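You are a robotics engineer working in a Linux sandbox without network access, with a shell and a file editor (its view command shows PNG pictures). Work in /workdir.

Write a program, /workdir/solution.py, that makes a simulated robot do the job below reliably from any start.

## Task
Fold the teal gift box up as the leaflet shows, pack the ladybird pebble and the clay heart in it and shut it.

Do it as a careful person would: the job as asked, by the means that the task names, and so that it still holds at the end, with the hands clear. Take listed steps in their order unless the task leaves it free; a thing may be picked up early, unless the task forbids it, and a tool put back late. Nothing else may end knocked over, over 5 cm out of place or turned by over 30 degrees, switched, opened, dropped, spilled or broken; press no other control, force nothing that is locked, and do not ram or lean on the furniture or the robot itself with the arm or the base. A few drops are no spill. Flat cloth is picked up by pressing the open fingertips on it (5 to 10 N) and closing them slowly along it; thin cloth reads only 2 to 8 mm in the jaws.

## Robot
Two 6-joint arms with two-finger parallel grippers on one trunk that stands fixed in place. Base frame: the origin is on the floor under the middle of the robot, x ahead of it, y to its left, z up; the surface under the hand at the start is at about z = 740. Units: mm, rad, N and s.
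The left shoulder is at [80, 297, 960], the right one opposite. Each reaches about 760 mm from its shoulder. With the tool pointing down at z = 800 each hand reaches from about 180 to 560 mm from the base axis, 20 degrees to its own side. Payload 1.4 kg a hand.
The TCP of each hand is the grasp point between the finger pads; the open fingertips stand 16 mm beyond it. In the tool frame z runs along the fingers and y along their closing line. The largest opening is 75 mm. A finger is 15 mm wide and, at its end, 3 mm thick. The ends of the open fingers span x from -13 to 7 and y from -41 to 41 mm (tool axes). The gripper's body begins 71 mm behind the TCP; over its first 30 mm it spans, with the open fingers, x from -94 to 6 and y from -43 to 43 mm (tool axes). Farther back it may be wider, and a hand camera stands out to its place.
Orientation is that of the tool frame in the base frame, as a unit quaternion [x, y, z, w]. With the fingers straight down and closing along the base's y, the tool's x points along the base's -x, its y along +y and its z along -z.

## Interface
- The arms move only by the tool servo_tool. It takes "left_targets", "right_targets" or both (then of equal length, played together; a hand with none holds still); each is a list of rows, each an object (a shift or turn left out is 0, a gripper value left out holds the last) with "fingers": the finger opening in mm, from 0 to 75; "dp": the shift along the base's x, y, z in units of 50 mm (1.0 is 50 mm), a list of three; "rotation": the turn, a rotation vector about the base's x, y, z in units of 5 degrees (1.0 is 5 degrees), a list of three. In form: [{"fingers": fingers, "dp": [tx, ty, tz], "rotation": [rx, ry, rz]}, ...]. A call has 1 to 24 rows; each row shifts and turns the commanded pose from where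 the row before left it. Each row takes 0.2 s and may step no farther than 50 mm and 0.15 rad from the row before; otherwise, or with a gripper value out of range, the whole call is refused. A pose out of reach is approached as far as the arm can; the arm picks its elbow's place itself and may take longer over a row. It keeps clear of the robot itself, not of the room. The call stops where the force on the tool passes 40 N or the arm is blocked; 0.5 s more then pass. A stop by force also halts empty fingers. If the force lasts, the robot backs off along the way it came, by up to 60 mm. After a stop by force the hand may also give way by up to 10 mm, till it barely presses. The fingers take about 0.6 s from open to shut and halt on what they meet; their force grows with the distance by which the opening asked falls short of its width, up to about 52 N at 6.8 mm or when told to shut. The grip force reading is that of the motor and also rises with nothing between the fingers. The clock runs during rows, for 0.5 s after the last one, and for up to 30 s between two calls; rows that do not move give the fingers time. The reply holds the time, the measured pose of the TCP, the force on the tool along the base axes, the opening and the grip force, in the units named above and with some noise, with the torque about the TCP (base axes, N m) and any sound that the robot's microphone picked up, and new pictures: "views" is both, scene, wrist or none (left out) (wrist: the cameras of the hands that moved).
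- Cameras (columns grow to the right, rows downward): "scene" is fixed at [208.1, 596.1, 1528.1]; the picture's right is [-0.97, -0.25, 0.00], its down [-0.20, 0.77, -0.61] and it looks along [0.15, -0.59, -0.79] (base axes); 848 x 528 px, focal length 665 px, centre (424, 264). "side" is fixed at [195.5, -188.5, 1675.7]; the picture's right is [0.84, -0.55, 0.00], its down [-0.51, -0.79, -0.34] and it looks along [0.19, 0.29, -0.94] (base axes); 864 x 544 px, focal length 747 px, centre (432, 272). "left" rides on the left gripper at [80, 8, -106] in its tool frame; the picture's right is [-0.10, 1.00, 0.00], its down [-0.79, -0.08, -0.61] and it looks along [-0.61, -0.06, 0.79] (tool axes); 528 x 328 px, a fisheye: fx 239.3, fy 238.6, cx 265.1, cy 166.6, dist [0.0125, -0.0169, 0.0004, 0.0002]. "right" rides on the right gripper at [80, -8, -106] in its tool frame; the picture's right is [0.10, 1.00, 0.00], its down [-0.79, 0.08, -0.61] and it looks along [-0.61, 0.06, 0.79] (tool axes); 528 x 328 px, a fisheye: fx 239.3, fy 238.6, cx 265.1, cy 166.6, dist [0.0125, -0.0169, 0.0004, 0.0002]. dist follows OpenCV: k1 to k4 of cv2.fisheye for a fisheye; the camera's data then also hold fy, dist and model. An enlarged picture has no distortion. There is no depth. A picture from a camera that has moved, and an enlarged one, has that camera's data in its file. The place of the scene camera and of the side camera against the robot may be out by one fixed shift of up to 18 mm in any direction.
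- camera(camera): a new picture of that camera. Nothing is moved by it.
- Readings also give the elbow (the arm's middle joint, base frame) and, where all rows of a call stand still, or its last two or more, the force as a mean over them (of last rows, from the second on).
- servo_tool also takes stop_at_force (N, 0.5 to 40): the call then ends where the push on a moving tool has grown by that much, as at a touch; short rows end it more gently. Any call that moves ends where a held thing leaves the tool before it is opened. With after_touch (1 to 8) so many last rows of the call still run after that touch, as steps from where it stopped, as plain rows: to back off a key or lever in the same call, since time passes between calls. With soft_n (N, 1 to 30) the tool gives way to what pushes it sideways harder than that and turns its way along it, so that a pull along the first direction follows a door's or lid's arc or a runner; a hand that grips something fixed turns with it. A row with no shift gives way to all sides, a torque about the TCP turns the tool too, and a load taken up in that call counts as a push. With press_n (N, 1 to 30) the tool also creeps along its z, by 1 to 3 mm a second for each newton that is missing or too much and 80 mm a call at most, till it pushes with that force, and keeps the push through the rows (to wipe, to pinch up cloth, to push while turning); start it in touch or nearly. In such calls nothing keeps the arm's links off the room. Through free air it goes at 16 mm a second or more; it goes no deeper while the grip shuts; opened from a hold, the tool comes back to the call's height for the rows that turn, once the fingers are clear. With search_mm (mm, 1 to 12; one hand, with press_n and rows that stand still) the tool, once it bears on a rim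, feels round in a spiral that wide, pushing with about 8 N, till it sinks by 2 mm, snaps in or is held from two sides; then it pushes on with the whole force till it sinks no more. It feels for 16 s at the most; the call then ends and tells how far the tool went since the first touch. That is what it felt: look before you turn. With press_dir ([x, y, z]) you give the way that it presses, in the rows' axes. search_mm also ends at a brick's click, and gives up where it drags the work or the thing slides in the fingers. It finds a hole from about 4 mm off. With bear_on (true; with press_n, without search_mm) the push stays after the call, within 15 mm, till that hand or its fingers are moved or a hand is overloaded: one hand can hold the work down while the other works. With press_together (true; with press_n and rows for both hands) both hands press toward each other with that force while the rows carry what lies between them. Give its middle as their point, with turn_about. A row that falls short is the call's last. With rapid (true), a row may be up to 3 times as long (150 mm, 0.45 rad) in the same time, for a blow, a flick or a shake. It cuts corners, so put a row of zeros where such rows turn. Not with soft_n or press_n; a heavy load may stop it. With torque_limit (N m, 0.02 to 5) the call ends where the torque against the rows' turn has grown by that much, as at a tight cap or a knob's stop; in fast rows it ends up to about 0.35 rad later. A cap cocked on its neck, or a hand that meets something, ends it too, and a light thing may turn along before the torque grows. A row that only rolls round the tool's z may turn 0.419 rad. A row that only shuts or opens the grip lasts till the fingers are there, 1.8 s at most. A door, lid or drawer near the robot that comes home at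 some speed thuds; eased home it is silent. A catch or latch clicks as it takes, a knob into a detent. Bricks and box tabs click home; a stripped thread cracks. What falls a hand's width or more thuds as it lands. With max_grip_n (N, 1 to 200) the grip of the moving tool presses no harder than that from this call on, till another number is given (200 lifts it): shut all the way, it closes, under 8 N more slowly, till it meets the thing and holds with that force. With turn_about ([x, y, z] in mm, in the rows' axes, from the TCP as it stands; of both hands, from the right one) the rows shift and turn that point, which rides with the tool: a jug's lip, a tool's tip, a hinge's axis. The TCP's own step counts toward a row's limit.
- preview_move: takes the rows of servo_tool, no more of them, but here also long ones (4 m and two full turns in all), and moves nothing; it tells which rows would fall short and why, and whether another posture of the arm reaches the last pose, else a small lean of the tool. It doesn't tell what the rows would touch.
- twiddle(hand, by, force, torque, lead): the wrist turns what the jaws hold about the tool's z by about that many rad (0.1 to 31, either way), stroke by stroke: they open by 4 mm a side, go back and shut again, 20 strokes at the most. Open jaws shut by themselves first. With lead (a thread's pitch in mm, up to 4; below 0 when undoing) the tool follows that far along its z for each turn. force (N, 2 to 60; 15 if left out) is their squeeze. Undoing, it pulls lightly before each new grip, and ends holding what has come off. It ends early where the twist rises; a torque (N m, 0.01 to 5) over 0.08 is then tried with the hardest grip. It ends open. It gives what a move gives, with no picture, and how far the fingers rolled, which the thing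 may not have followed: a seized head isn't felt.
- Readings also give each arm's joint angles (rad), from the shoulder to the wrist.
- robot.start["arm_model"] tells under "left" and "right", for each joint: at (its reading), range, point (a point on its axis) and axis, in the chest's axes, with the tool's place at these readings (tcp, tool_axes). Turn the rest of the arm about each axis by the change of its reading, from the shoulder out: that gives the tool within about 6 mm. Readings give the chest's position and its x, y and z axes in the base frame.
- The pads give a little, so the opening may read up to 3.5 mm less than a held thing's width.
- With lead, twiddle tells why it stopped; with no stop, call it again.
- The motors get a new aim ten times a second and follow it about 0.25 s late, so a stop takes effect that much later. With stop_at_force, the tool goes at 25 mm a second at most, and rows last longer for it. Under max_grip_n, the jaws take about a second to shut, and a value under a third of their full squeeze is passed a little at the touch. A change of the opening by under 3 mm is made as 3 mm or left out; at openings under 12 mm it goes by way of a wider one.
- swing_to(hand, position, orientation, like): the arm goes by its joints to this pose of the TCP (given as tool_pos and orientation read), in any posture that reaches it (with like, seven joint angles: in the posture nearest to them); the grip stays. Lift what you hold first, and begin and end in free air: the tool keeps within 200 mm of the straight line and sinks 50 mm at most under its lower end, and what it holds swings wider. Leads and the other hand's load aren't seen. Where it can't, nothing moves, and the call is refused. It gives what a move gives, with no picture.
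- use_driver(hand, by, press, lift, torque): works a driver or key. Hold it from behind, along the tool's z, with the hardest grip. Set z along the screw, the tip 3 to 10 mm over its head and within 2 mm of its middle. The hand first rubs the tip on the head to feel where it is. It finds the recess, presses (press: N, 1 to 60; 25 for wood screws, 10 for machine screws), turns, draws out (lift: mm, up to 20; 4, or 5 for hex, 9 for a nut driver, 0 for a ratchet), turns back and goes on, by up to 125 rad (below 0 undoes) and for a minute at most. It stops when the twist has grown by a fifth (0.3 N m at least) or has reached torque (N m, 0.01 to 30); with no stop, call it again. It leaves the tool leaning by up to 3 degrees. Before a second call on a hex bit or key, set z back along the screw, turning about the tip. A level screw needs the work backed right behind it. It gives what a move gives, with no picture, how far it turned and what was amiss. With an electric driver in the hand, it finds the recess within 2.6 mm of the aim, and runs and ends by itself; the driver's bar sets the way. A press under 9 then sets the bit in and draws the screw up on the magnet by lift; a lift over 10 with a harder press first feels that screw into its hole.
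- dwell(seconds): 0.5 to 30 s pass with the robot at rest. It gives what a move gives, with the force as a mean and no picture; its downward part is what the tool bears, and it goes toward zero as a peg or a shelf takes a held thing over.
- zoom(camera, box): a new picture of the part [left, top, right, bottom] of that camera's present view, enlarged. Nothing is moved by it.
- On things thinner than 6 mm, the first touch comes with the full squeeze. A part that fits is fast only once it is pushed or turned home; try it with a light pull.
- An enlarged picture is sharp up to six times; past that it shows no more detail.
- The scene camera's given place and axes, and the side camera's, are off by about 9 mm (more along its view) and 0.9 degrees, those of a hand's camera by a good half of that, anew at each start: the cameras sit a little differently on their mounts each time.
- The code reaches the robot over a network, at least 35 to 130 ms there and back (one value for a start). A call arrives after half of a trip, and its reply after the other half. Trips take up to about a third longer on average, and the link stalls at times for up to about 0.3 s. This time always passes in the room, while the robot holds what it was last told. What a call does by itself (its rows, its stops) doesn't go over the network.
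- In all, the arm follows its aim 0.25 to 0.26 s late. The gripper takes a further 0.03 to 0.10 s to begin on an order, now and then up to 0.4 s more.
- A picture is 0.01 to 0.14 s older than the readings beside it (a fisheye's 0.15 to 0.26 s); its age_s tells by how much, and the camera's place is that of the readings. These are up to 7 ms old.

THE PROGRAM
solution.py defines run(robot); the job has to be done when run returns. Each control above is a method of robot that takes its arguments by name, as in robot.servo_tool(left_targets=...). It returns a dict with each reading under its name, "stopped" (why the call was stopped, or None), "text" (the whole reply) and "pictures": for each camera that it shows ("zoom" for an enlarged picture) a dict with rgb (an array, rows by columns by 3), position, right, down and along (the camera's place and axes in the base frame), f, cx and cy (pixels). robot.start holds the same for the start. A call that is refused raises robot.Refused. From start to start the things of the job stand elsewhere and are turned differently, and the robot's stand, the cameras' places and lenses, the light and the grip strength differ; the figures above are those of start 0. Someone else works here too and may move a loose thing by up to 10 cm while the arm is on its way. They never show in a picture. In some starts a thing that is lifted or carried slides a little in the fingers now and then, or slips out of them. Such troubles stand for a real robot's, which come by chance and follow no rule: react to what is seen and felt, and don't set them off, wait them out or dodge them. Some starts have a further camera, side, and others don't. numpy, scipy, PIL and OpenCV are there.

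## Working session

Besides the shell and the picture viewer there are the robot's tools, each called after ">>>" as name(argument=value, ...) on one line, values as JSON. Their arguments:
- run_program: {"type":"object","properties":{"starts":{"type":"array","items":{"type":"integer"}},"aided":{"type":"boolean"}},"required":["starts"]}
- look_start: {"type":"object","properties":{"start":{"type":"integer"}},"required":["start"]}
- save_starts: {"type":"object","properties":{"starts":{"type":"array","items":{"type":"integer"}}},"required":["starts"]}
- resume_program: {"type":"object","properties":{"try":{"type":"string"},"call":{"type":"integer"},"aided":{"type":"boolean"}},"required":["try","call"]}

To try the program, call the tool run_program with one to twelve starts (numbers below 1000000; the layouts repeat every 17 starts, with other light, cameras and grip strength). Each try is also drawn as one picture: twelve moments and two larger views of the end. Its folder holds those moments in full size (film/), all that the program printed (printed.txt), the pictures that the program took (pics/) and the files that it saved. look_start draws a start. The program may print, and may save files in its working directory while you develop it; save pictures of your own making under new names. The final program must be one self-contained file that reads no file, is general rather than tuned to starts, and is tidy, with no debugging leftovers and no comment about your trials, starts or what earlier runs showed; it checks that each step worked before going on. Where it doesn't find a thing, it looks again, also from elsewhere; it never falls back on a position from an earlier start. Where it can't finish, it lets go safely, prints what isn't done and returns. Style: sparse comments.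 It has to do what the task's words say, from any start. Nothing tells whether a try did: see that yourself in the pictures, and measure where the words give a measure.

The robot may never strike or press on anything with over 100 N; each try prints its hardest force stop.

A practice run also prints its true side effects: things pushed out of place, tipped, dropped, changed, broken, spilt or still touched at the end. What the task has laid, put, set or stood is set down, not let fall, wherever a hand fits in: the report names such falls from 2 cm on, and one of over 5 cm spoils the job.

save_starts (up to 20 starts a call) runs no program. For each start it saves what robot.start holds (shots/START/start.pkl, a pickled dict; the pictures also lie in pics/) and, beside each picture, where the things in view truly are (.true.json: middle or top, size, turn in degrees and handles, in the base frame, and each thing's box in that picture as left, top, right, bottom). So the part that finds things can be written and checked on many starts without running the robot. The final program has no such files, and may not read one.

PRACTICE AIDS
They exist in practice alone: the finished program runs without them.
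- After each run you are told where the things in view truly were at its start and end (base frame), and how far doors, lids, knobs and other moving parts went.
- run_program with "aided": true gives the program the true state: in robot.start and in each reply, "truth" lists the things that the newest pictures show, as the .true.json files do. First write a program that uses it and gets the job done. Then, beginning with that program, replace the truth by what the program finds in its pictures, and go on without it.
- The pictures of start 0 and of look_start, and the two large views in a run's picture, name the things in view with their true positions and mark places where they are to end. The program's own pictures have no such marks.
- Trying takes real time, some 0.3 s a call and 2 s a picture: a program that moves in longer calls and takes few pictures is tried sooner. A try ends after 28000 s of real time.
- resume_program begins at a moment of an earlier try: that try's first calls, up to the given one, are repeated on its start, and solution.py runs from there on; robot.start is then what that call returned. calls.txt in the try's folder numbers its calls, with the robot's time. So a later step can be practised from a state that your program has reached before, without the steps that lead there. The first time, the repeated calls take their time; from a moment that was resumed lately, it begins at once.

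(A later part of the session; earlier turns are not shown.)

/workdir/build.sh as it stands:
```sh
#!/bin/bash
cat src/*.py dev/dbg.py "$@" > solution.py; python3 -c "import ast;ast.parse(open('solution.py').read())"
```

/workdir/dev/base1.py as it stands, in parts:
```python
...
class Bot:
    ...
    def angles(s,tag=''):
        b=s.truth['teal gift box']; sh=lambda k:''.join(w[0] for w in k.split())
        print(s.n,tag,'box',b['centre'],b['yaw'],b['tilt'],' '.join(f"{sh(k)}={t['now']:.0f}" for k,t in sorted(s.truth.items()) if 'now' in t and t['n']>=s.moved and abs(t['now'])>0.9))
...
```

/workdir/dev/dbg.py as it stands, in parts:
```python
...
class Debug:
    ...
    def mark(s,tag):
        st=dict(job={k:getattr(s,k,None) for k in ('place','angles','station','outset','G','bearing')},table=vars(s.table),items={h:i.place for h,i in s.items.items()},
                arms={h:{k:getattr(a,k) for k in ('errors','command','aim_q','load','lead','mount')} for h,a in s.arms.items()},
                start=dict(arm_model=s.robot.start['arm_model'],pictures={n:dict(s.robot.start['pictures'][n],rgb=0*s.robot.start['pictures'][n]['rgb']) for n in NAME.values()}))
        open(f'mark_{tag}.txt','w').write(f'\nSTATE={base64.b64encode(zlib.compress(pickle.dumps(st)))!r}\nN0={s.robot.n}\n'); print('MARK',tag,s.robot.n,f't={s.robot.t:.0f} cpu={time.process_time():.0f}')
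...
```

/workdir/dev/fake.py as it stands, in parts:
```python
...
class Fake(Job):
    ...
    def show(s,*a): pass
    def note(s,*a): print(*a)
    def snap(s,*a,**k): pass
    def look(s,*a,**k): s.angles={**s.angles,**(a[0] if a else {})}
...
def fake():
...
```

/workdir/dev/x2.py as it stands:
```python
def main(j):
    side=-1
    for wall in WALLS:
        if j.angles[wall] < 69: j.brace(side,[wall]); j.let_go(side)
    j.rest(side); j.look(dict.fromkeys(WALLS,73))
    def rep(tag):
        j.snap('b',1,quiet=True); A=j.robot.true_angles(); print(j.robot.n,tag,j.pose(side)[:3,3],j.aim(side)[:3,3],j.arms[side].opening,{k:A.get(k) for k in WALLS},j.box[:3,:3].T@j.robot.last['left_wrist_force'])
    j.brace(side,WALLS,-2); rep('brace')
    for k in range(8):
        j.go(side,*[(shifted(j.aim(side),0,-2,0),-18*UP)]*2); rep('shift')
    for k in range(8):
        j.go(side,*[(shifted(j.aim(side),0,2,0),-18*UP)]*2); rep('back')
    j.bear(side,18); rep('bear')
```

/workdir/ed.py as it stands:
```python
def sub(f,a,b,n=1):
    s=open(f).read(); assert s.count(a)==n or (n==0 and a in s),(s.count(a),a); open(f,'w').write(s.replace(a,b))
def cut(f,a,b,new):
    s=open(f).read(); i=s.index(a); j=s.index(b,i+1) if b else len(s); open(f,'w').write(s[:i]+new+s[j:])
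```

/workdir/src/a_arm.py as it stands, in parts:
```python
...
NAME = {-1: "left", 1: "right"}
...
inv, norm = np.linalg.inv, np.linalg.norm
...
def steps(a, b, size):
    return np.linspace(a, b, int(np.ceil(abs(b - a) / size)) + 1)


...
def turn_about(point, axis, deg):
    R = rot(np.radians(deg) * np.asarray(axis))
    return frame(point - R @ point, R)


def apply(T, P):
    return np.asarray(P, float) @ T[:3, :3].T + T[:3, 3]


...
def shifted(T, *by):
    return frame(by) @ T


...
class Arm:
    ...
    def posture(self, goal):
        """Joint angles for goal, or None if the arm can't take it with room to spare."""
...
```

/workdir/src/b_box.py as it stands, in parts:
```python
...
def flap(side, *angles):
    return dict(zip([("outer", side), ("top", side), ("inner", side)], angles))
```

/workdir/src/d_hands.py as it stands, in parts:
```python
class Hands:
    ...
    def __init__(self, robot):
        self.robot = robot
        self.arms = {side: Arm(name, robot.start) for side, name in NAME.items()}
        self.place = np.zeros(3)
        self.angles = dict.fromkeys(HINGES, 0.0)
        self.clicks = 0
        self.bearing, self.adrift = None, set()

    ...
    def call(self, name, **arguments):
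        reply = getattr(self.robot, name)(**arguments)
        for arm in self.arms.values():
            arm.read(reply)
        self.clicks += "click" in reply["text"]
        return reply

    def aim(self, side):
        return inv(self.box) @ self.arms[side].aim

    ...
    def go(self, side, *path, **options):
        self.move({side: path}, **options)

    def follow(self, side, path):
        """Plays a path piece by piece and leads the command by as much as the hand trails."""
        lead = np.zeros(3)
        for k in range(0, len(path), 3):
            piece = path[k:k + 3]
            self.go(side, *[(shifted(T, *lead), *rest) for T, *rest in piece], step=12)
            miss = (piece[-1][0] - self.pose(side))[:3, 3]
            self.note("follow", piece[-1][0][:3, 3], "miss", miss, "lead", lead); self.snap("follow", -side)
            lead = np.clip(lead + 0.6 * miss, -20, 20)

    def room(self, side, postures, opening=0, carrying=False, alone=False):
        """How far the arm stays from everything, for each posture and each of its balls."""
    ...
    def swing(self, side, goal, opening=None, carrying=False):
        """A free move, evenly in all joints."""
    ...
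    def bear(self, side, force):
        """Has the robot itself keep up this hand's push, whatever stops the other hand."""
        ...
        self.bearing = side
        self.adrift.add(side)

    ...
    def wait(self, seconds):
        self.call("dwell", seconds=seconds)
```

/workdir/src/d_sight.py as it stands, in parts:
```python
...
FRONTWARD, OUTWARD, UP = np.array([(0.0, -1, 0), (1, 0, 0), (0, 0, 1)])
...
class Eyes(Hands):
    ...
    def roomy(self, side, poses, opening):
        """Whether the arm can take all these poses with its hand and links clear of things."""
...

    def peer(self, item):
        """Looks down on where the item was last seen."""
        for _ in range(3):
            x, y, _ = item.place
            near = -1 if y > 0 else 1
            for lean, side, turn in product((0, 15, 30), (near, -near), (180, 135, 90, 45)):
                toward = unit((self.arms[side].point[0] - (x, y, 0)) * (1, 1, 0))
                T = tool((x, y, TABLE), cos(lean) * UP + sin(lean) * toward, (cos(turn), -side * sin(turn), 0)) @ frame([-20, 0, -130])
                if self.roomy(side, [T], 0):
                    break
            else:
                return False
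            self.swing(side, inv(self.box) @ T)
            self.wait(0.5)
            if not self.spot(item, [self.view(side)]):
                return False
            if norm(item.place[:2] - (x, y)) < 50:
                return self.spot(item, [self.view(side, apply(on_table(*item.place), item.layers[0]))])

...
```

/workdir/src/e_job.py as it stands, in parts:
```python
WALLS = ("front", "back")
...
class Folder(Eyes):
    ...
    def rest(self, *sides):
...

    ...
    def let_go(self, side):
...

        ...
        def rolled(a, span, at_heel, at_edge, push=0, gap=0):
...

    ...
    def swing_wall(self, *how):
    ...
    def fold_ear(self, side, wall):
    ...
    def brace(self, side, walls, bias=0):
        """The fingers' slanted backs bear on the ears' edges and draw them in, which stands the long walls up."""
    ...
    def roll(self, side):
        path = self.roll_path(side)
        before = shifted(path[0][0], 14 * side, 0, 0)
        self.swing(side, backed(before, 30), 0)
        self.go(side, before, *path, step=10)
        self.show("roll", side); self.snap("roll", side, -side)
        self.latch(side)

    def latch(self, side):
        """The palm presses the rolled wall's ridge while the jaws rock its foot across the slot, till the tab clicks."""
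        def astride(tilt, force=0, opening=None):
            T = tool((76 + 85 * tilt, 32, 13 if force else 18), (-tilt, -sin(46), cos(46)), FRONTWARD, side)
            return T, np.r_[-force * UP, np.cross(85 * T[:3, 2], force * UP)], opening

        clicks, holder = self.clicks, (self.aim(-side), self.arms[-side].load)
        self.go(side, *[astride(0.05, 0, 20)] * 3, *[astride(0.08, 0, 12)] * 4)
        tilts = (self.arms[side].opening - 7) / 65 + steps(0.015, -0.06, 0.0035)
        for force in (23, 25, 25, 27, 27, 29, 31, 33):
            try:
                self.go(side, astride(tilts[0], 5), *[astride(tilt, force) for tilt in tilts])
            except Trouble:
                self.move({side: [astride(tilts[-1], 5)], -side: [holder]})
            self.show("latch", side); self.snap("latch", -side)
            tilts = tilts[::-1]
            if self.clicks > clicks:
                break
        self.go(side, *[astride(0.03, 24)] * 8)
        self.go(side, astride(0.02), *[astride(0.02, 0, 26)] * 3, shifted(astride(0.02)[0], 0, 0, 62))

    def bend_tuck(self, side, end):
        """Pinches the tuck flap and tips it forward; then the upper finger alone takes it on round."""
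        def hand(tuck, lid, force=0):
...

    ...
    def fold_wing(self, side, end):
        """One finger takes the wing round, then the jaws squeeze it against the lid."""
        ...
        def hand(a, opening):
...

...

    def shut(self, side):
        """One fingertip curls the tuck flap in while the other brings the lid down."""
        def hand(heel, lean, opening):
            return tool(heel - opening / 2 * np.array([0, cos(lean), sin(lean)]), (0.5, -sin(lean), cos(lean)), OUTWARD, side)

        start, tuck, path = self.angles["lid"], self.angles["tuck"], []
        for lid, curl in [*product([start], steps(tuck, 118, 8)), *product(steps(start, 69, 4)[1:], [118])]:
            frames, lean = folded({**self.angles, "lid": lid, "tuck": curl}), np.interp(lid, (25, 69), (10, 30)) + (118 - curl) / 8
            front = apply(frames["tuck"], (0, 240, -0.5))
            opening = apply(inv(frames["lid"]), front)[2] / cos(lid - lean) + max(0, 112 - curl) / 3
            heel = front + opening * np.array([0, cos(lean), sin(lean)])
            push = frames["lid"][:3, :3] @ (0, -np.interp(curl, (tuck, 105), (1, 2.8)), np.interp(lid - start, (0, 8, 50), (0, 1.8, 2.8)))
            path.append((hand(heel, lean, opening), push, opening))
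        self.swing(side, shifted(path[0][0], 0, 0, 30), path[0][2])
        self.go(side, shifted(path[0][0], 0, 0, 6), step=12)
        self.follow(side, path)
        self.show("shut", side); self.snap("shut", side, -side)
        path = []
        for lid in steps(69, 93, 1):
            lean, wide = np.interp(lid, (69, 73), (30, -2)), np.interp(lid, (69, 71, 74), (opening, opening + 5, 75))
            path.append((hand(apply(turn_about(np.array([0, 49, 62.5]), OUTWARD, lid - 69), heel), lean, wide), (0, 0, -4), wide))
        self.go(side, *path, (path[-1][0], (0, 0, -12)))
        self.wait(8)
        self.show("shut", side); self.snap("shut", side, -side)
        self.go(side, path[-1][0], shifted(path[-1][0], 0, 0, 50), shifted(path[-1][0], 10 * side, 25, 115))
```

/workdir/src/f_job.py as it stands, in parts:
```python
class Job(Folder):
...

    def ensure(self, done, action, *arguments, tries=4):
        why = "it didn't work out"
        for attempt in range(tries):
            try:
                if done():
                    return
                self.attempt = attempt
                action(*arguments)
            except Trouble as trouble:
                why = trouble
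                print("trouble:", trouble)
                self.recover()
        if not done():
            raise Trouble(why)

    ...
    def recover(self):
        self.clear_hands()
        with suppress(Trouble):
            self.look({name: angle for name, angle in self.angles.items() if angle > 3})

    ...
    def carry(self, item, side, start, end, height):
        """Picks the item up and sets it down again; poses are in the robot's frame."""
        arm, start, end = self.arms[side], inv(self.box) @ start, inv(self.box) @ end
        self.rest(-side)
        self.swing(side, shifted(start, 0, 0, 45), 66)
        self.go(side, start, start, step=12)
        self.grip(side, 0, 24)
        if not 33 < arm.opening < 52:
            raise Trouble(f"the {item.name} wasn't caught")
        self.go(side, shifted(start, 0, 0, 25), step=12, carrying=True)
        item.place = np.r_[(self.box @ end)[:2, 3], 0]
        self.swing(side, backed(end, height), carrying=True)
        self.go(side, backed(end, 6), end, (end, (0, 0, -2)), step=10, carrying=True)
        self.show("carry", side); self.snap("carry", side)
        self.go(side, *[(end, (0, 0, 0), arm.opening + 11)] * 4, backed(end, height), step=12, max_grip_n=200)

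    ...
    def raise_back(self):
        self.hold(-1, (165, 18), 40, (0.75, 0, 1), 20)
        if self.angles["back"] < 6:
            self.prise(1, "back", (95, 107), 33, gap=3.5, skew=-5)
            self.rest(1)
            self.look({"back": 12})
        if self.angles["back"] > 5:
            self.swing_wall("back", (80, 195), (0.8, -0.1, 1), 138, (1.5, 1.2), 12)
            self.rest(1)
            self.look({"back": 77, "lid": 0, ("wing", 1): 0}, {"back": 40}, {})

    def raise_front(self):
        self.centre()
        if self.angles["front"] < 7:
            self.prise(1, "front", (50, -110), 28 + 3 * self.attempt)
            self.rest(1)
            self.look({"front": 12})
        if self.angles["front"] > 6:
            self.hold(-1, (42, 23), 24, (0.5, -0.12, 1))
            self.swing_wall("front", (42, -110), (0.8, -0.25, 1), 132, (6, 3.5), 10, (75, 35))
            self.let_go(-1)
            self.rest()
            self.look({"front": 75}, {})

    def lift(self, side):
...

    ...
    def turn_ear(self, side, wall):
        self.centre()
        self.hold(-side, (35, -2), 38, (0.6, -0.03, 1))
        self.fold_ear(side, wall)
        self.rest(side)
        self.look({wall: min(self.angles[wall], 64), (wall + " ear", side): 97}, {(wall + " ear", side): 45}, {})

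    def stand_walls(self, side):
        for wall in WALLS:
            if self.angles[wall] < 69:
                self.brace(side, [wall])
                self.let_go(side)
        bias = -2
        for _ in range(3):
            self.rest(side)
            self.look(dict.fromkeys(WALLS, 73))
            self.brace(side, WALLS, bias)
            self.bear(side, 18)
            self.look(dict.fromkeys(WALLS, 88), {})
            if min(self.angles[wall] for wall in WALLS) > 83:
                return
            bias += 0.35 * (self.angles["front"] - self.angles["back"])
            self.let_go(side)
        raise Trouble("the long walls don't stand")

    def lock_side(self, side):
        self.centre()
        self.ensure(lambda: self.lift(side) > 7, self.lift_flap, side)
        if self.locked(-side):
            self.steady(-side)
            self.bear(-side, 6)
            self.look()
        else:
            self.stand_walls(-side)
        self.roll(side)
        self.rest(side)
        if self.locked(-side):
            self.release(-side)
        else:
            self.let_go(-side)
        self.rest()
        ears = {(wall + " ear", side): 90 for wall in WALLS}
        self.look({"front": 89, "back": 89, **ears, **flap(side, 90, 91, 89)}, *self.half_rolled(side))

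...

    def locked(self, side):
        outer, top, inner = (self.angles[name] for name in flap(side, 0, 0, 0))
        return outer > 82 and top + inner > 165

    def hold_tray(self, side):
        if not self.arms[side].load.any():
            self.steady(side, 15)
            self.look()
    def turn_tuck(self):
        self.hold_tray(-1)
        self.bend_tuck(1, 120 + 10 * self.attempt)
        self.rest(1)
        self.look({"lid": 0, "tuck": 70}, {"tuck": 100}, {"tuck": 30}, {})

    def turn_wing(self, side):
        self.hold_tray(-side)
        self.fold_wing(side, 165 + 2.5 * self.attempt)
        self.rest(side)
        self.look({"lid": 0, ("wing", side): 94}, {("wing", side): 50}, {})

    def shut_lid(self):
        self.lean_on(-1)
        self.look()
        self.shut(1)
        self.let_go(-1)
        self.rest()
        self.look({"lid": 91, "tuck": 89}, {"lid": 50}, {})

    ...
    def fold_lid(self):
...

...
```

```bash
cd /workdir && python3 - <<'E'
from ed import *
sub('src/d_sight.py','product((0, 15, 30), (near, -near)','product((0, 15, 30, 40), (near, -near)')
sub('src/d_sight.py','if self.roomy(side, [T], 0):','if self.roomy(side, [T], 0) and self.arms[side].posture(T)[2] > 0.78:')
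# clicks
sub('src/d_hands.py','''        self.clicks = 0
''','''        self.latching, self.latched = None, set()
''')
sub('src/d_hands.py','''        self.clicks += "click" in reply["text"]
''','''        if "click" in reply["text"]:
            self.latched.add(self.latching)
''')
sub('src/d_hands.py','''            self.note("follow", piece[-1][0][:3, 3], "miss", miss, "lead", lead); self.snap("follow", -side)
            lead = np.clip(lead + 0.6 * miss, -20, 20)
''','''            self.note("follow", piece[-1][0][:3, 3], "miss", miss, "lead", lead)
            lead = np.clip(lead + 0.6 * miss, -20, 20)
        return norm(miss)
''')
sub('src/d_hands.py','"""Plays a path piece by piece and leads the command by as much as the hand trails."""','"""Plays a path piece by piece, leading the command by as much as the hand trails; tells how far off it ends."""')
sub('src/e_job.py','''        self.show("roll", side); self.snap("roll", side, -side)
        self.latch(side)
''','''        self.show("roll", side); self.snap("roll", side, -side)
''')
sub('src/e_job.py','''        clicks, holder = self.clicks, (self.aim(-side), self.arms[-side].load)
''','''        holder = self.aim(-side), self.arms[-side].load
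        if self.aim(side)[2, 3] > 60:
            self.swing(side, shifted(astride(0.05)[0], 0, 0, 62), 26)
            self.go(side, astride(0.05), step=12)
''')
sub('src/e_job.py','for force in (23, 25, 25, 27, 27, 29, 31, 33):','for force in (23, 26, 26, 28, 28, 30, 30, 32, 32, 33, 33, 34):')
sub('src/e_job.py','if self.clicks > clicks:','if side in self.latched:')
cut('src/e_job.py','''        self.swing(side, shifted(path[0][0], 0, 0, 30), path[0][2])
        self.go(side, shifted(path[0][0], 0, 0, 6), step=12)''',None,'''        for lid in steps(69, 93, 1):
            lean, wide = np.interp(lid, (69, 73), (30, -2)), np.interp(lid, (69, 71, 74), (opening, opening + 5, 75))
            press.append((hand(apply(turn_about(np.array([0, 49, 62.5]), OUTWARD, lid - 69), heel), lean, wide), (0, 0, -4), wide))
        if start > 62:  # the tuck flap is in already
            path, press = press[5:6], press[6:]
        self.swing(side, shifted(path[0][0], 0, 0, 30), path[0][2])
        self.go(side, shifted(path[0][0], 0, 0, 6), step=12)
        if self.follow(side, path) < 14:
            self.show("shut", side); self.snap("shut", side, -side)
            self.go(side, *press, (press[-1][0], (0, 0, -12)))
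            self.wait(8 + 6 * self.attempt)
            self.show("shut", side); self.snap("shut", side, -side)
        T = self.aim(side)
        self.go(side, T, (shifted(T, 0, 0, 50), (0, 0, 0), 75), shifted(press[-1][0], 10 * side, 25, 115))
''')
sub('src/e_job.py','start, tuck, path = self.angles["lid"], self.angles["tuck"], []','start, tuck, path, press = min(self.angles["lid"], 65), self.angles["tuck"], [], []')
sub('src/e_job.py','np.interp(curl, (tuck, 105), (1, 2.8))','np.interp(curl - tuck, (0, 45), (1, 2.8))')
cut('src/f_job.py','        bias = -2\n','            self.let_go(side)\n        raise','''        bias = -1.4
        for least in (85, 84, 81, 78):
            self.rest(side)
            self.look(dict.fromkeys(WALLS, 73))
            self.brace(side, WALLS, bias)
            self.bear(side, 18)
            self.look(dict.fromkeys(WALLS, 88), {})
            if min(self.angles[wall] for wall in WALLS) > least:
                return
            bias += 0.08 * (self.angles["front"] - self.angles["back"])
''')
sub('src/f_job.py','''        self.ensure(lambda: self.lift(side) > 7, self.lift_flap, side)
        if self.locked(-side):''','''        self.ensure(lambda: self.rolled(side) or self.lift(side) > 7, self.lift_flap, side)
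        if self.locked(-side):''')
sub('src/f_job.py','''        self.roll(side)
''','''        self.latching = side
        self.latched.discard(side)
        if not self.rolled(side):
            self.roll(side)
        self.latch(side)
''')
sub('src/f_job.py','''    def locked(self, side):
''','''    def rolled(self, side):
''')
sub('src/f_job.py','''        return outer > 82 and top + inner > 165
''','''        return outer > 82 and top + inner > 165

    def locked(self, side):
        return side in self.latched and self.rolled(side)
''')
sub('src/f_job.py','''        self.go(side, start, start, step=12)
''','''        self.follow(side, [(start, (0, 0, -1))] * 6)
''')
sub('src/f_job.py','''    def shut_lid(self):
''','''    def shut_lid(self):
        if self.attempt and self.angles["lid"] < 25:
            self.fold_lid()
''')
sub('src/f_job.py','''self.look({"lid": 91, "tuck": 89}, {"lid": 50}, {})''','''self.look({"lid": 91, "tuck": 89}, {"lid": 50, "tuck": 70}, {"lid": 10, "tuck": 70, **{("wing", side): 90 for side in NAME}})''')
E
grep -n "clicks" src/*.py dev/*.py t27.py; sed -i "s/('place','angles','station','outset','G','bearing')/('place','angles','station','outset','G','bearing','latched')/" dev/dbg.py; cat t27.py; cat dev/fake.py | head -80; cat final.py
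```

```text
src/e_job.py:217:        """The palm presses the rolled wall's ridge while the jaws rock its foot across the slot, till the tab clicks."""
from t25 import *
import traceback
G=Fake.play.__globals__; G['print']=lambda *a:None
for st in map(int,sys.argv[1:]):
    j,views=survey(st); j.table=Table(views,j.place)
    for it in j.items.values(): j.spot(it,views)
    worst={}; B=j.table.balls
    for a in j.arms.values():
        a.q=a.aim_q
        def tg(goal,load,a=a,f=a.target):
            r=f(goal,load); b=a.balls(a.aim_q,a.opening); d=(norm(b[:,None,:3]-B[:,:3],axis=-1)-B[:,3]).min(1)-b[:,3]
            fr=sys._getframe(1)
            while fr.f_code.co_name in('move','go','swing','<listcomp>','visit'): fr=fr.f_back
            k=fr.f_code.co_name+a.name[0]; worst[k]=min(worst.get(k,(999,0)),(round(d.min()),int(d.argmin()))); return r
        a.target=tg
    j.spot=lambda *a:True; j.view=lambda *a:None
    def carry(item,side,s,e,h,f=j.carry):
        Y=inv(s)@on_table(*item.place); f(item,side,s,e,h); E=e@Y; item.place=np.r_[E[:2,3],np.degrees(np.arctan2(E[1,0],E[0,0]))]; log.append(f'{item.name[:4]}{"?RL"[side]}{np.degrees(np.arccos(-s[2,2])):.0f}>{item.place[:2].round()}')
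    j.carry=carry; log=[]
    try:
        for side in NAME:
            for l in LOOKOUTS:
                t=j.table; j.table=None; j.visit(side,l,75); j.table=t
        worst={'S'+k:v for k,v in worst.items()}
        for f in Job.STEPS: f(j)
    except Exception as e: print('  FAIL',[x.name for x in traceback.extract_tb(e.__traceback__)][1:],e)
    print(st,j.station,j.outset,*log,{k:v for k,v in worst.items() if v[0]<25})
import pickle,glob,sys
def load(*extra):
    g={}
    src=''.join(open(f).read() for f in sorted(glob.glob('/workdir/src/*.py')))+''.join(open(f).read() for f in extra)
    src+='''
import pickle
np.set_printoptions(precision=1, suppress=True, linewidth=200)
def short(k): return k if isinstance(k,str) else ''.join(w[0] for w in k[0].split())+'?RL'[k[1]]
class FR:
    start=pickle.load(open('/workdir/shots/7/start.pkl','rb'))
class Fake(Job):
    trace=0
    def play(s,rows,*a,**kw):
        for h,r in rows.items():
            a=s.arms[h]; a.q=a.aim_q
            for x in r: a.opening=a.opening if x[1] is None else x[1]
        s.rows=getattr(s,'rows',0)+max(map(len,rows.values()))
    def wait(s,t): pass
    def show(s,*a): pass
    def note(s,*a): print(*a)
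    def snap(s,*a,**k): pass
    def look(s,*a,**k): s.angles={**s.angles,**(a[0] if a else {})}
    def bear(s,*a): pass
    def resync(s,*a): pass
    def grip(s,side,o,force=0): s.arms[side].opening=40 if force==24 else o
    def recover(s): raise
    def mark(s,*a): pass
    def packed(s,i): return norm(i.place[:2]-s.place[:2])<50
    def report(s,side,T,opening=0,angles=None,tag='',n=4):
        arm=s.arms[side]; G=s.box@T; out=apply(G,[-45,0,-182])-arm.point[0]
        q,miss=arm.solve(G,np.array([-np.arctan2(out[1],out[0]),.8,1.5,.8,1.57,0]),arm.true)
        b=arm.balls(q,opening); P=b[:,:3]; o=s.arms[-side]; ob=o.balls(o.aim_q,o.opening); F=folded({**s.angles,**(angles or {})})
        G_={short(k):p.distance(apply(inv(s.box@F[k]),P))-1.5 for k,p in PANELS.items()}
        G_['table']=P[:,2]-TABLE; G_['plat']=np.maximum(P[:,0]-170,P[:,2]-900); G_['ARM']=(norm(P[:,None]-ob[:,:3],axis=-1)-ob[:,3]).min(-1)
        L=sorted(((v-b[:,3]).min(),k,(v-b[:,3]).argmin()) for k,v in G_.items())
        print(tag,T[:3,3].round(),'ok' if arm.posture(G) is not None else 'NO',f'miss {miss:.0f}',np.degrees(q).round(),' '.join(f'{k}:{d:.0f}({i})' for d,k,i in L[:n]))
def fake():
    j=Fake(FR)
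    j.place=STATION.copy()
    if 'STATE' in globals():
        j.place=np.array(STATE['place']); j.angles=dict(STATE['angles'])
        for h,a in j.arms.items():
            for k,v in STATE['arms'][h].items(): setattr(a,k,np.array(v))
            a.load=np.r_[a.load,0,0,0][:6]; a.q=a.aim_q; a.opening=0
    return j
'''
    exec(compile(src,'all','exec'),g); return g
import glob,re,ast
s=''.join(open(f).read() for f in sorted(glob.glob('src/*.py')))
s=re.sub(r'(?m)^ *(self\.(show|snap|mark|note)\(|print\("trouble:"|self\.shade = ).*\n','',s)
assert not re.search(r'self\.(show|snap|mark|note)\(',s); ast.parse(s); open('solution.py','w').write(s); print(s.count('\n'),'lines')
```

```bash
cd /workdir && python3 - <<'E'
from ed import *
f='src/f_job.py'
sub(f,'''                self.attempt = attempt
''','''                self.attempt, self.outcomes = attempt, []
''')
sub(f,'''    def ensure(self''','''    attempt = 0
    outcomes = ()  # the hinge angles that the move under way may leave, likeliest first

    def ensure(self''')
sub(f,'self.attempt, self.outcomes = attempt, []','self.attempt, self.outcomes = attempt, ()')
sub(f,'if angle > 3})','if angle > 3}, *self.outcomes)')
sub(f,'''            self.swing_wall("back", (80, 195), (0.8, -0.1, 1), 138, (1.5, 1.2), 12)
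            self.rest(1)
            self.look({"back": 77, "lid": 0, ("wing", 1): 0}, {"back": 40}, {})
''','''            self.outcomes = {"back": 77, "lid": 0, ("wing", 1): 0}, {"back": 40}, {}
            self.swing_wall("back", (80, 195), (0.8, -0.1, 1), 138, (1.5, 1.2), 12)
            self.rest(1)
            self.look(*self.outcomes)
''')
sub(f,'''            self.swing_wall("front",''','''            self.outcomes = {"front": 75}, {}
            self.swing_wall("front",''')
sub(f,'self.look({"front": 75}, {})','self.look(*self.outcomes)')
sub(f,'''        self.fold_ear(side, wall)
        self.rest(side)
        self.look({wall: min(self.angles[wall], 64), (wall + " ear", side): 97}, {(wall + " ear", side): 45}, {})
''','''        ear = wall + " ear", side
        self.outcomes = {wall: min(self.angles[wall], 64), ear: 97}, {ear: 45}, {}
        self.fold_ear(side, wall)
        self.rest(side)
        self.look(*self.outcomes)
''')
sub(f,'''        self.latching = side
''','''        self.latching, self.outcomes = side, self.roll_outcomes(side)
''')
cut(f,'''        ears = {(wall + " ear", side): 90 for wall in WALLS}''','    def rolled','''        self.look(*self.outcomes)

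    def roll_outcomes(self, side):
        home = {"front": 89, "back": 89, ("front ear", side): 90, ("back ear", side): 90, **flap(side, 90, 88, 91)}
        walls = {} if self.locked(-side) else dict.fromkeys(WALLS, 70)
        return home, *[{**walls, **flap(side, *angles)} for angles in ((50, 30, 75), (50, 0, 78), (45, 5, 25), (10, 5, 80), (0, 0, 20))]

''')
sub(f,'''        self.bend_tuck(1, 120 + 10 * self.attempt)
        self.rest(1)
        self.look({"lid": 0, "tuck": 70}, {"tuck": 100}, {"tuck": 30}, {})
''','''        self.outcomes = {"lid": 0, "tuck": 70}, {"tuck": 100}, {"tuck": 30}, {}
        self.bend_tuck(1, 120 + 10 * self.attempt)
        self.rest(1)
        self.look(*self.outcomes)
''')
sub(f,'''        self.fold_wing(side, 165 + 2.5 * self.attempt)
        self.rest(side)
        self.look({"lid": 0, ("wing", side): 94}, {("wing", side): 50}, {})
''','''        self.outcomes = {"lid": 0, ("wing", side): 94}, {("wing", side): 50}, {}
        self.fold_wing(side, 165 + 2.5 * self.attempt)
        self.rest(side)
        self.look(*self.outcomes)
''')
sub(f,'''        self.shut(1)
''','''        self.outcomes = {"lid": 91, "tuck": 89}, {"lid": 50, "tuck": 70}, {"lid": 10, "tuck": 70, ("wing", -1): 90, ("wing", 1): 90}
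        self.shut(1, 8 + 6 * self.attempt)
''')
cut(f,'        self.look({"lid": 91','\n','        self.look(*self.outcomes)')
sub('src/e_job.py','def shut(self, side):','def shut(self, side, seconds):')
sub('src/e_job.py','self.wait(8 + 6 * self.attempt)','self.wait(seconds)')
sub('dev/fake.py','''    def bear(s,*a): pass
''','''    def bear(s,*a): pass
    def latch(s,h): s.latched.add(h); super().latch(h)
''')
E
OMP_NUM_THREADS=1 timeout 550 python3 t27.py 0 1 8 2>&1 | grep -v follow | cut -c1-300 & OMP_NUM_THREADS=1 timeout 550 python3 /workdir/t27.py 7 11 10 2>&1 | grep -v follow | cut -c1-300; wait
```

```text
7 [420.   0. -90.] [350.   0. -90.] ladyL0>[510. 300.] ladyL32>[429.  26.] clayR0>[ 474. -304.] clayR32>[431. -32.] {}
11 [420.   0. -90.] [390. -50. -90.] clayR0>[ 544. -249.] ladyL32>[429.  34.] clayR32>[427. -12.] {}
10 [420. -20. -90.] [350. -40. -90.] ladyL0>[570. 220.] clayR0>[ 506. -326.] ladyL32>[429.  11.] clayR32>[427. -35.] {}
0 [420.   0. -90.] [300. -20. -90.] ladyL0>[510. 320.] clayR0>[ 506. -286.] ladyL32>[429.  32.] clayR32>[427. -15.] {'fold_earl': (4, 24)}
1 [420.   0. -90.] [370.   0. -90.] ladyL32>[429.  28.] clayR32>[427. -19.] {}
8 [410. -40. -90.] [280. -80. -90.] ladyL0>[500. 210.] clayR0>[ 504. -334.] ladyL32>[419.  -8.] clayR32>[421. -65.] {'carryl': (10, 30), 'fold_earl': (1, 22), 'fold_wingl': (21, 6)}
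```

```bash
cd /workdir && echo 'def main(j): j.patience=5; chain(j); j.wait(10); j.snap("end")' > dev/x2.py && ./build.sh dev/x2.py; df -h . | tail -1
```

```text
/dev/vda        252G  5.6G   76G   7% /
```

>>> run_program(starts=[17,18,20,21,22,24,25,27,28,33], aided=true)

```text
start 17: the program ran to its end; ended at 1123 s after 614 calls; force stops 0; side effects: none; picture: runs/111_start17/film.png
truly, at the start (base frame, mm): teal gift box middle [275.0, 98.0, 741.0], turned -55.0 degrees; ladybird pebble middle [363.0, 325.0, 751.0], turned -64.0 degrees; teal gift box inside top [279.0, 100.0, 743.0], turned -55.0 degrees; clay heart middle [402.0, -165.0, 748.0], turned -148.0 degrees; teal gift box left back ear middle [282.0, 226.0, 741.0], turned to 0.0 degrees (shut 90.0, open 0.0); teal gift box left lid wing middle [351.0, 265.0, 741.0], turned to 0.0 degrees (shut 90.0, open 0.0); teal gift box right inner wall middle [379.0, -51.0, 741.0], turned to -0.0 degrees (shut 90.0, open 0.0); teal gift box right wall top middle [360.0, -24.0, 741.0], turned to -0.0 degrees (shut 90.0, open 0.0); teal gift box right front ear middle [269.0, -30.0, 741.0], turned to -0.0 degrees (shut 90.0, open 0.0); teal gift box right outer wall middle [340.0, 4.0, 741.0], turned to -0.0 degrees (shut 90.0, open 0.0); teal gift box back wall middle [341.0, 143.0, 741.0], turned to -0.0 degrees (shut 90.0, open 0.0); teal gift box lid middle [405.0, 188.0, 741.0], turned to -0.0 degrees (shut 90.0, open 0.0); teal gift box left outer wall middle [210.0, 191.0, 741.0], turned to -0.0 degrees (shut 90.0, open 0.0); teal gift box left wall top middle [191.0, 219.0, 741.0], turned to -0.0 degrees (shut 90.0, open 0.0); teal gift box left inner wall middle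 [172.0, 246.0, 741.0], turned to -0.0 degrees (shut 90.0, open 0.0); teal gift box tuck flap middle [465.0, 230.0, 741.0], turned to -0.0 degrees (shut 90.0, open 0.0)
truly, at the end (base frame, mm): teal gift box middle [431.0, 1.0, 741.0], turned -88.0 degrees; ladybird pebble middle [430.0, 26.0, 754.0], turned -2.0 degrees; clay heart middle [430.0, -19.0, 751.0], turned 141.0 degrees; teal gift box left wall top middle [428.0, 81.0, 803.0], turned to 88.4 degrees (shut 90.0, open 0.0); teal gift box right wall top middle [434.0, -79.0, 803.0], turned to 88.3 degrees (shut 90.0, open 0.0); teal gift box left outer wall middle [427.0, 85.0, 772.0], turned to 89.6 degrees (shut 90.0, open 0.0); teal gift box left front ear middle [400.0, 80.0, 771.0], turned to 90.0 degrees (shut 90.0, open 0.0); teal gift box right front ear middle [406.0, -80.0, 771.0], turned to 89.4 degrees (shut 90.0, open 0.0); teal gift box right outer wall middle [434.0, -82.0, 772.0], turned to 89.5 degrees (shut 90.0, open 0.0); teal gift box left inner wall middle [428.0, 77.0, 773.0], turned to 90.9 degrees (shut 90.0, open 0.0); teal gift box left lid wing middle [430.0, 72.0, 778.0], turned to 93.3 degrees (shut 90.0, open 0.0); teal gift box right inner wall middle [434.0, -75.0, 773.0], turned to 91.0 degrees (shut 90.0, open 0.0); teal gift box left back ear middle [455.0, 82.0, 770.0], turned to 90.1 degrees (shut 90.0, open 0.0); teal gift box right lid wing middle [435.0, -69.0, 778.0], turned to 95.4 degrees (shut 90.0, open 0.0); teal gift box right back ear middle [461.0, -78.0, 770.0], turned to 89.4 degrees (shut 90.0, open 0.0); pink two-by-three brick middle [424.0, -435.0, 752.0], turned -88.0 degrees
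truly, parts that move: teal gift box left back ear turns from 90 (shut) to 0 (open) degrees: 0 at the start, -0.4 to 167.5 on the way, 90.1 at the end; teal gift box left lid wing turns from 90 (shut) to 0 (open) degrees: 0 at the start, -4.8 to 161.1 on the way, 93.3 at the end; teal gift box right inner wall turns from 90 (shut) to 0 (open) degrees: -0 at the start, -0 to 138 on the way, 91 at the end; teal gift box right wall top turns from 90 (shut) to 0 (open) degrees: -0 at the start, -0 to 92.2 on the way, 88.3 at the end; teal gift box right front ear turns from 90 (shut) to 0 (open) degrees: -0 at the start, -0 to 171.9 on the way, 89.4 at the end; teal gift box right outer wall turns from 90 (shut) to 0 (open) degrees: -0 at the start, -0.1 to 90.5 on the way, 89.5 at the end; teal gift box back wall turns from 90 (shut) to 0 (open) degrees: -0 at the start, -0 to 93 on the way, 91.2 at the end; teal gift box lid turns from 90 (shut) to 0 (open) degrees: -0 at the start, -7.7 to 91.5 on the way, 91.5 at the end

start 18: the program ran to its end; ended at 947 s after 537 calls; force stops 0; side effects: none; picture: runs/111_start18/film.png
truly, at the start (base frame, mm): teal gift box middle [481.0, 57.0, 741.0], turned -110.0 degrees; ladybird pebble middle [651.0, 219.0, 751.0], turned -163.0 degrees; teal gift box inside top [485.0, 56.0, 743.0], turned -110.0 degrees; clay heart middle [507.0, -321.0, 748.0], turned -128.0 degrees; white one-by-four window frame middle [422.0, -493.0, 761.0], turned 93.0 degrees; black one-by-two brick middle [418.0, -574.0, 752.0], turned -88.0 degrees; mercury ball middle [473.0, 663.0, 773.0], turned -170.0 degrees; orange three-by-eight building plate middle [499.0, -525.0, 745.0], turned 89.0 degrees;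 pink two-by-three brick middle [574.0, -485.0, 752.0], turned -88.0 degrees; pink two-by-three brick middle [574.0, -562.0, 752.0], turned 89.0 degrees; teal gift box left front ear middle [442.0, 179.0, 741.0], turned to -0.0 degrees (shut 90.0, open 0.0); painting block middle [548.0, 695.0, 750.0], turned -90.0 degrees; teal gift box left inner wall middle [542.0, 227.0, 741.0], turned to -0.0 degrees (shut 90.0, open 0.0); neptune ball middle [623.0, 663.0, 781.0], turned -170.0 degrees
truly, at the end (base frame, mm): teal gift box middle [416.0, 0.0, 741.0], turned -89.0 degrees; ladybird pebble middle [414.0, 27.0, 754.0], turned -169.0 degrees; teal gift box inside top [420.0, 0.0, 743.0], turned -89.0 degrees; clay heart middle [413.0, -21.0, 751.0], turned 138.0 degrees; teal gift box right wall top middle [418.0, -80.0, 802.0], turned to 90.9 degrees (shut 90.0, open 0.0); teal gift box left wall top middle [414.0, 80.0, 802.0], turned to 92.8 degrees (shut 90.0, open 0.0); teal gift box right front ear middle [389.0, -81.0, 771.0], turned to 89.5 degrees (shut 90.0, open 0.0); teal gift box right outer wall middle [418.0, -84.0, 772.0], turned to 89.5 degrees (shut 90.0, open 0.0); teal gift box left front ear middle [386.0, 79.0, 771.0], turned to 90.0 degrees (shut 90.0, open 0.0); teal gift box left outer wall middle [414.0, 83.0, 772.0], turned to 89.6 degrees (shut 90.0, open 0.0); teal gift box right inner wall middle [417.0, -77.0, 773.0], turned to 88.4 degrees (shut 90.0, open 0.0); teal gift box right lid wing middle [419.0, -70.0, 778.0], turned to 95.1 degrees (shut 90.0, open 0.0); teal gift box left inner wall middle [414.0, 76.0, 773.0], turned to 86.5 degrees (shut 90.0, open 0.0); teal gift box left lid wing middle [416.0, 70.0, 778.0], turned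 to 95.4 degrees (shut 90.0, open 0.0); teal gift box right back ear middle [445.0, -80.0, 770.0], turned to 89.4 degrees (shut 90.0, open 0.0); teal gift box left back ear middle [441.0, 80.0, 770.0], turned to 90.0 degrees (shut 90.0, open 0.0)
truly, parts that move: teal gift box left front ear turns from 90 (shut) to 0 (open) degrees: -0 at the start, -0 to 171.8 on the way, 90 at the end; teal gift box left inner wall turns from 90 (shut) to 0 (open) degrees: -0 at the start, -0 to 138.8 on the way, 86.5 at the end; teal gift box front wall turns from 90 (shut) to 0 (open) degrees: 0 at the start, 0 to 124.6 on the way, 89.2 at the end; teal gift box left wall top turns from 90 (shut) to 0 (open) degrees: -0 at the start, -0.4 to 94.2 on the way, 92.8 at the end; teal gift box left outer wall turns from 90 (shut) to 0 (open) degrees: -0 at the start, -1.8 to 90.5 on the way, 89.6 at the end; teal gift box right front ear turns from 90 (shut) to 0 (open) degrees: -0 at the start, -0 to 172 on the way, 89.5 at the end; teal gift box left back ear turns from 90 (shut) to 0 (open) degrees: 0 at the start, -0.6 to 168.8 on the way, 90 at the end; teal gift box right inner wall turns from 90 (shut) to 0 (open) degrees: -0 at the start, -0 to 138.3 on the way, 88.4 at the end

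start 20: the program ran to its end; ended at 1094 s after 616 calls; force stops 0; side effects: none; picture: runs/111_start20/film.png
truly, at the start (base frame, mm): teal gift box middle [336.0, 133.0, 741.0], turned -106.0 degrees; ladybird pebble middle [291.0, 343.0, 751.0], turned -168.0 degrees; teal gift box inside top [340.0, 131.0, 743.0], turned -106.0 degrees; clay heart middle [401.0, -106.0, 748.0], turned -32.0 degrees; white one-by-four window frame middle [322.0, -393.0, 761.0], turned 93.0 degrees; black one-by-two brick middle [318.0, -474.0, 752.0], turned -88.0 degrees; orange three-by-eight building plate middle [399.0, -425.0, 745.0], turned 89.0 degrees; teal gift box left front ear middle [289.0, 252.0, 741.0], turned to -0.0 degrees (shut 90.0, open 0.0); teal gift box left outer wall middle [367.0, 242.0, 741.0], turned to -0.0 degrees (shut 90.0, open 0.0); teal gift box left wall top middle [377.0, 275.0, 741.0], turned to -0.0 degrees (shut 90.0, open 0.0); pink two-by-three brick middle [474.0, -385.0, 752.0], turned -88.0 degrees; teal gift box left inner wall middle [386.0, 306.0, 741.0], turned to -0.0 degrees (shut 90.0, open 0.0); teal gift box front wall middle [260.0, 155.0, 741.0], turned to 0.0 degrees (shut 90.0, open 0.0); pink two-by-three brick middle [473.0, -463.0, 752.0], turned 89.0 degrees; teal gift box left back ear middle [439.0, 208.0, 741.0], turned to 0.0 degrees (shut 90.0, open 0.0); teal gift box back wall middle [412.0, 110.0, 741.0], turned to -0.0 degrees (shut 90.0, open 0.0)
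truly, at the end (base frame, mm): teal gift box middle [428.0, 8.0, 741.0], turned -88.0 degrees; ladybird pebble middle [424.0, 36.0, 754.0], turned 159.0 degrees; teal gift box inside top [432.0, 8.0, 743.0], turned -88.0 degrees; clay heart middle [431.0, -22.0, 751.0], turned -40.0 degrees; teal gift box left wall top middle [426.0, 88.0, 802.0], turned to 92.8 degrees (shut 90.0, open 0.0); teal gift box right wall top middle [430.0, -73.0, 803.0], turned to 90.0 degrees (shut 90.0, open 0.0); teal gift box left outer wall middle [426.0, 91.0, 772.0], turned to 89.6 degrees (shut 90.0, open 0.0); teal gift box left front ear middle [398.0, 87.0, 771.0], turned to 89.9 degrees (shut 90.0, open 0.0); teal gift box right front ear middle [402.0, -73.0, 771.0], turned to 89.4 degrees (shut 90.0, open 0.0); teal gift box right outer wall middle [430.0, -76.0, 772.0], turned to 89.5 degrees (shut 90.0, open 0.0); teal gift box left inner wall middle [426.0, 84.0, 773.0], turned to 86.5 degrees (shut 90.0, open 0.0); white one-by-four window frame middle [322.0, -393.0, 761.0], turned 93.0 degrees; teal gift box left lid wing middle [428.0, 78.0, 778.0], turned to 94.4 degrees (shut 90.0, open 0.0); teal gift box right inner wall middle [430.0, -69.0, 773.0], turned to 89.3 degrees (shut 90.0, open 0.0); teal gift box left back ear middle [453.0, 88.0, 770.0], turned to 89.9 degrees (shut 90.0, open 0.0); teal gift box right lid wing middle [432.0, -62.0, 778.0], turned to 95.0 degrees (shut 90.0, open 0.0)
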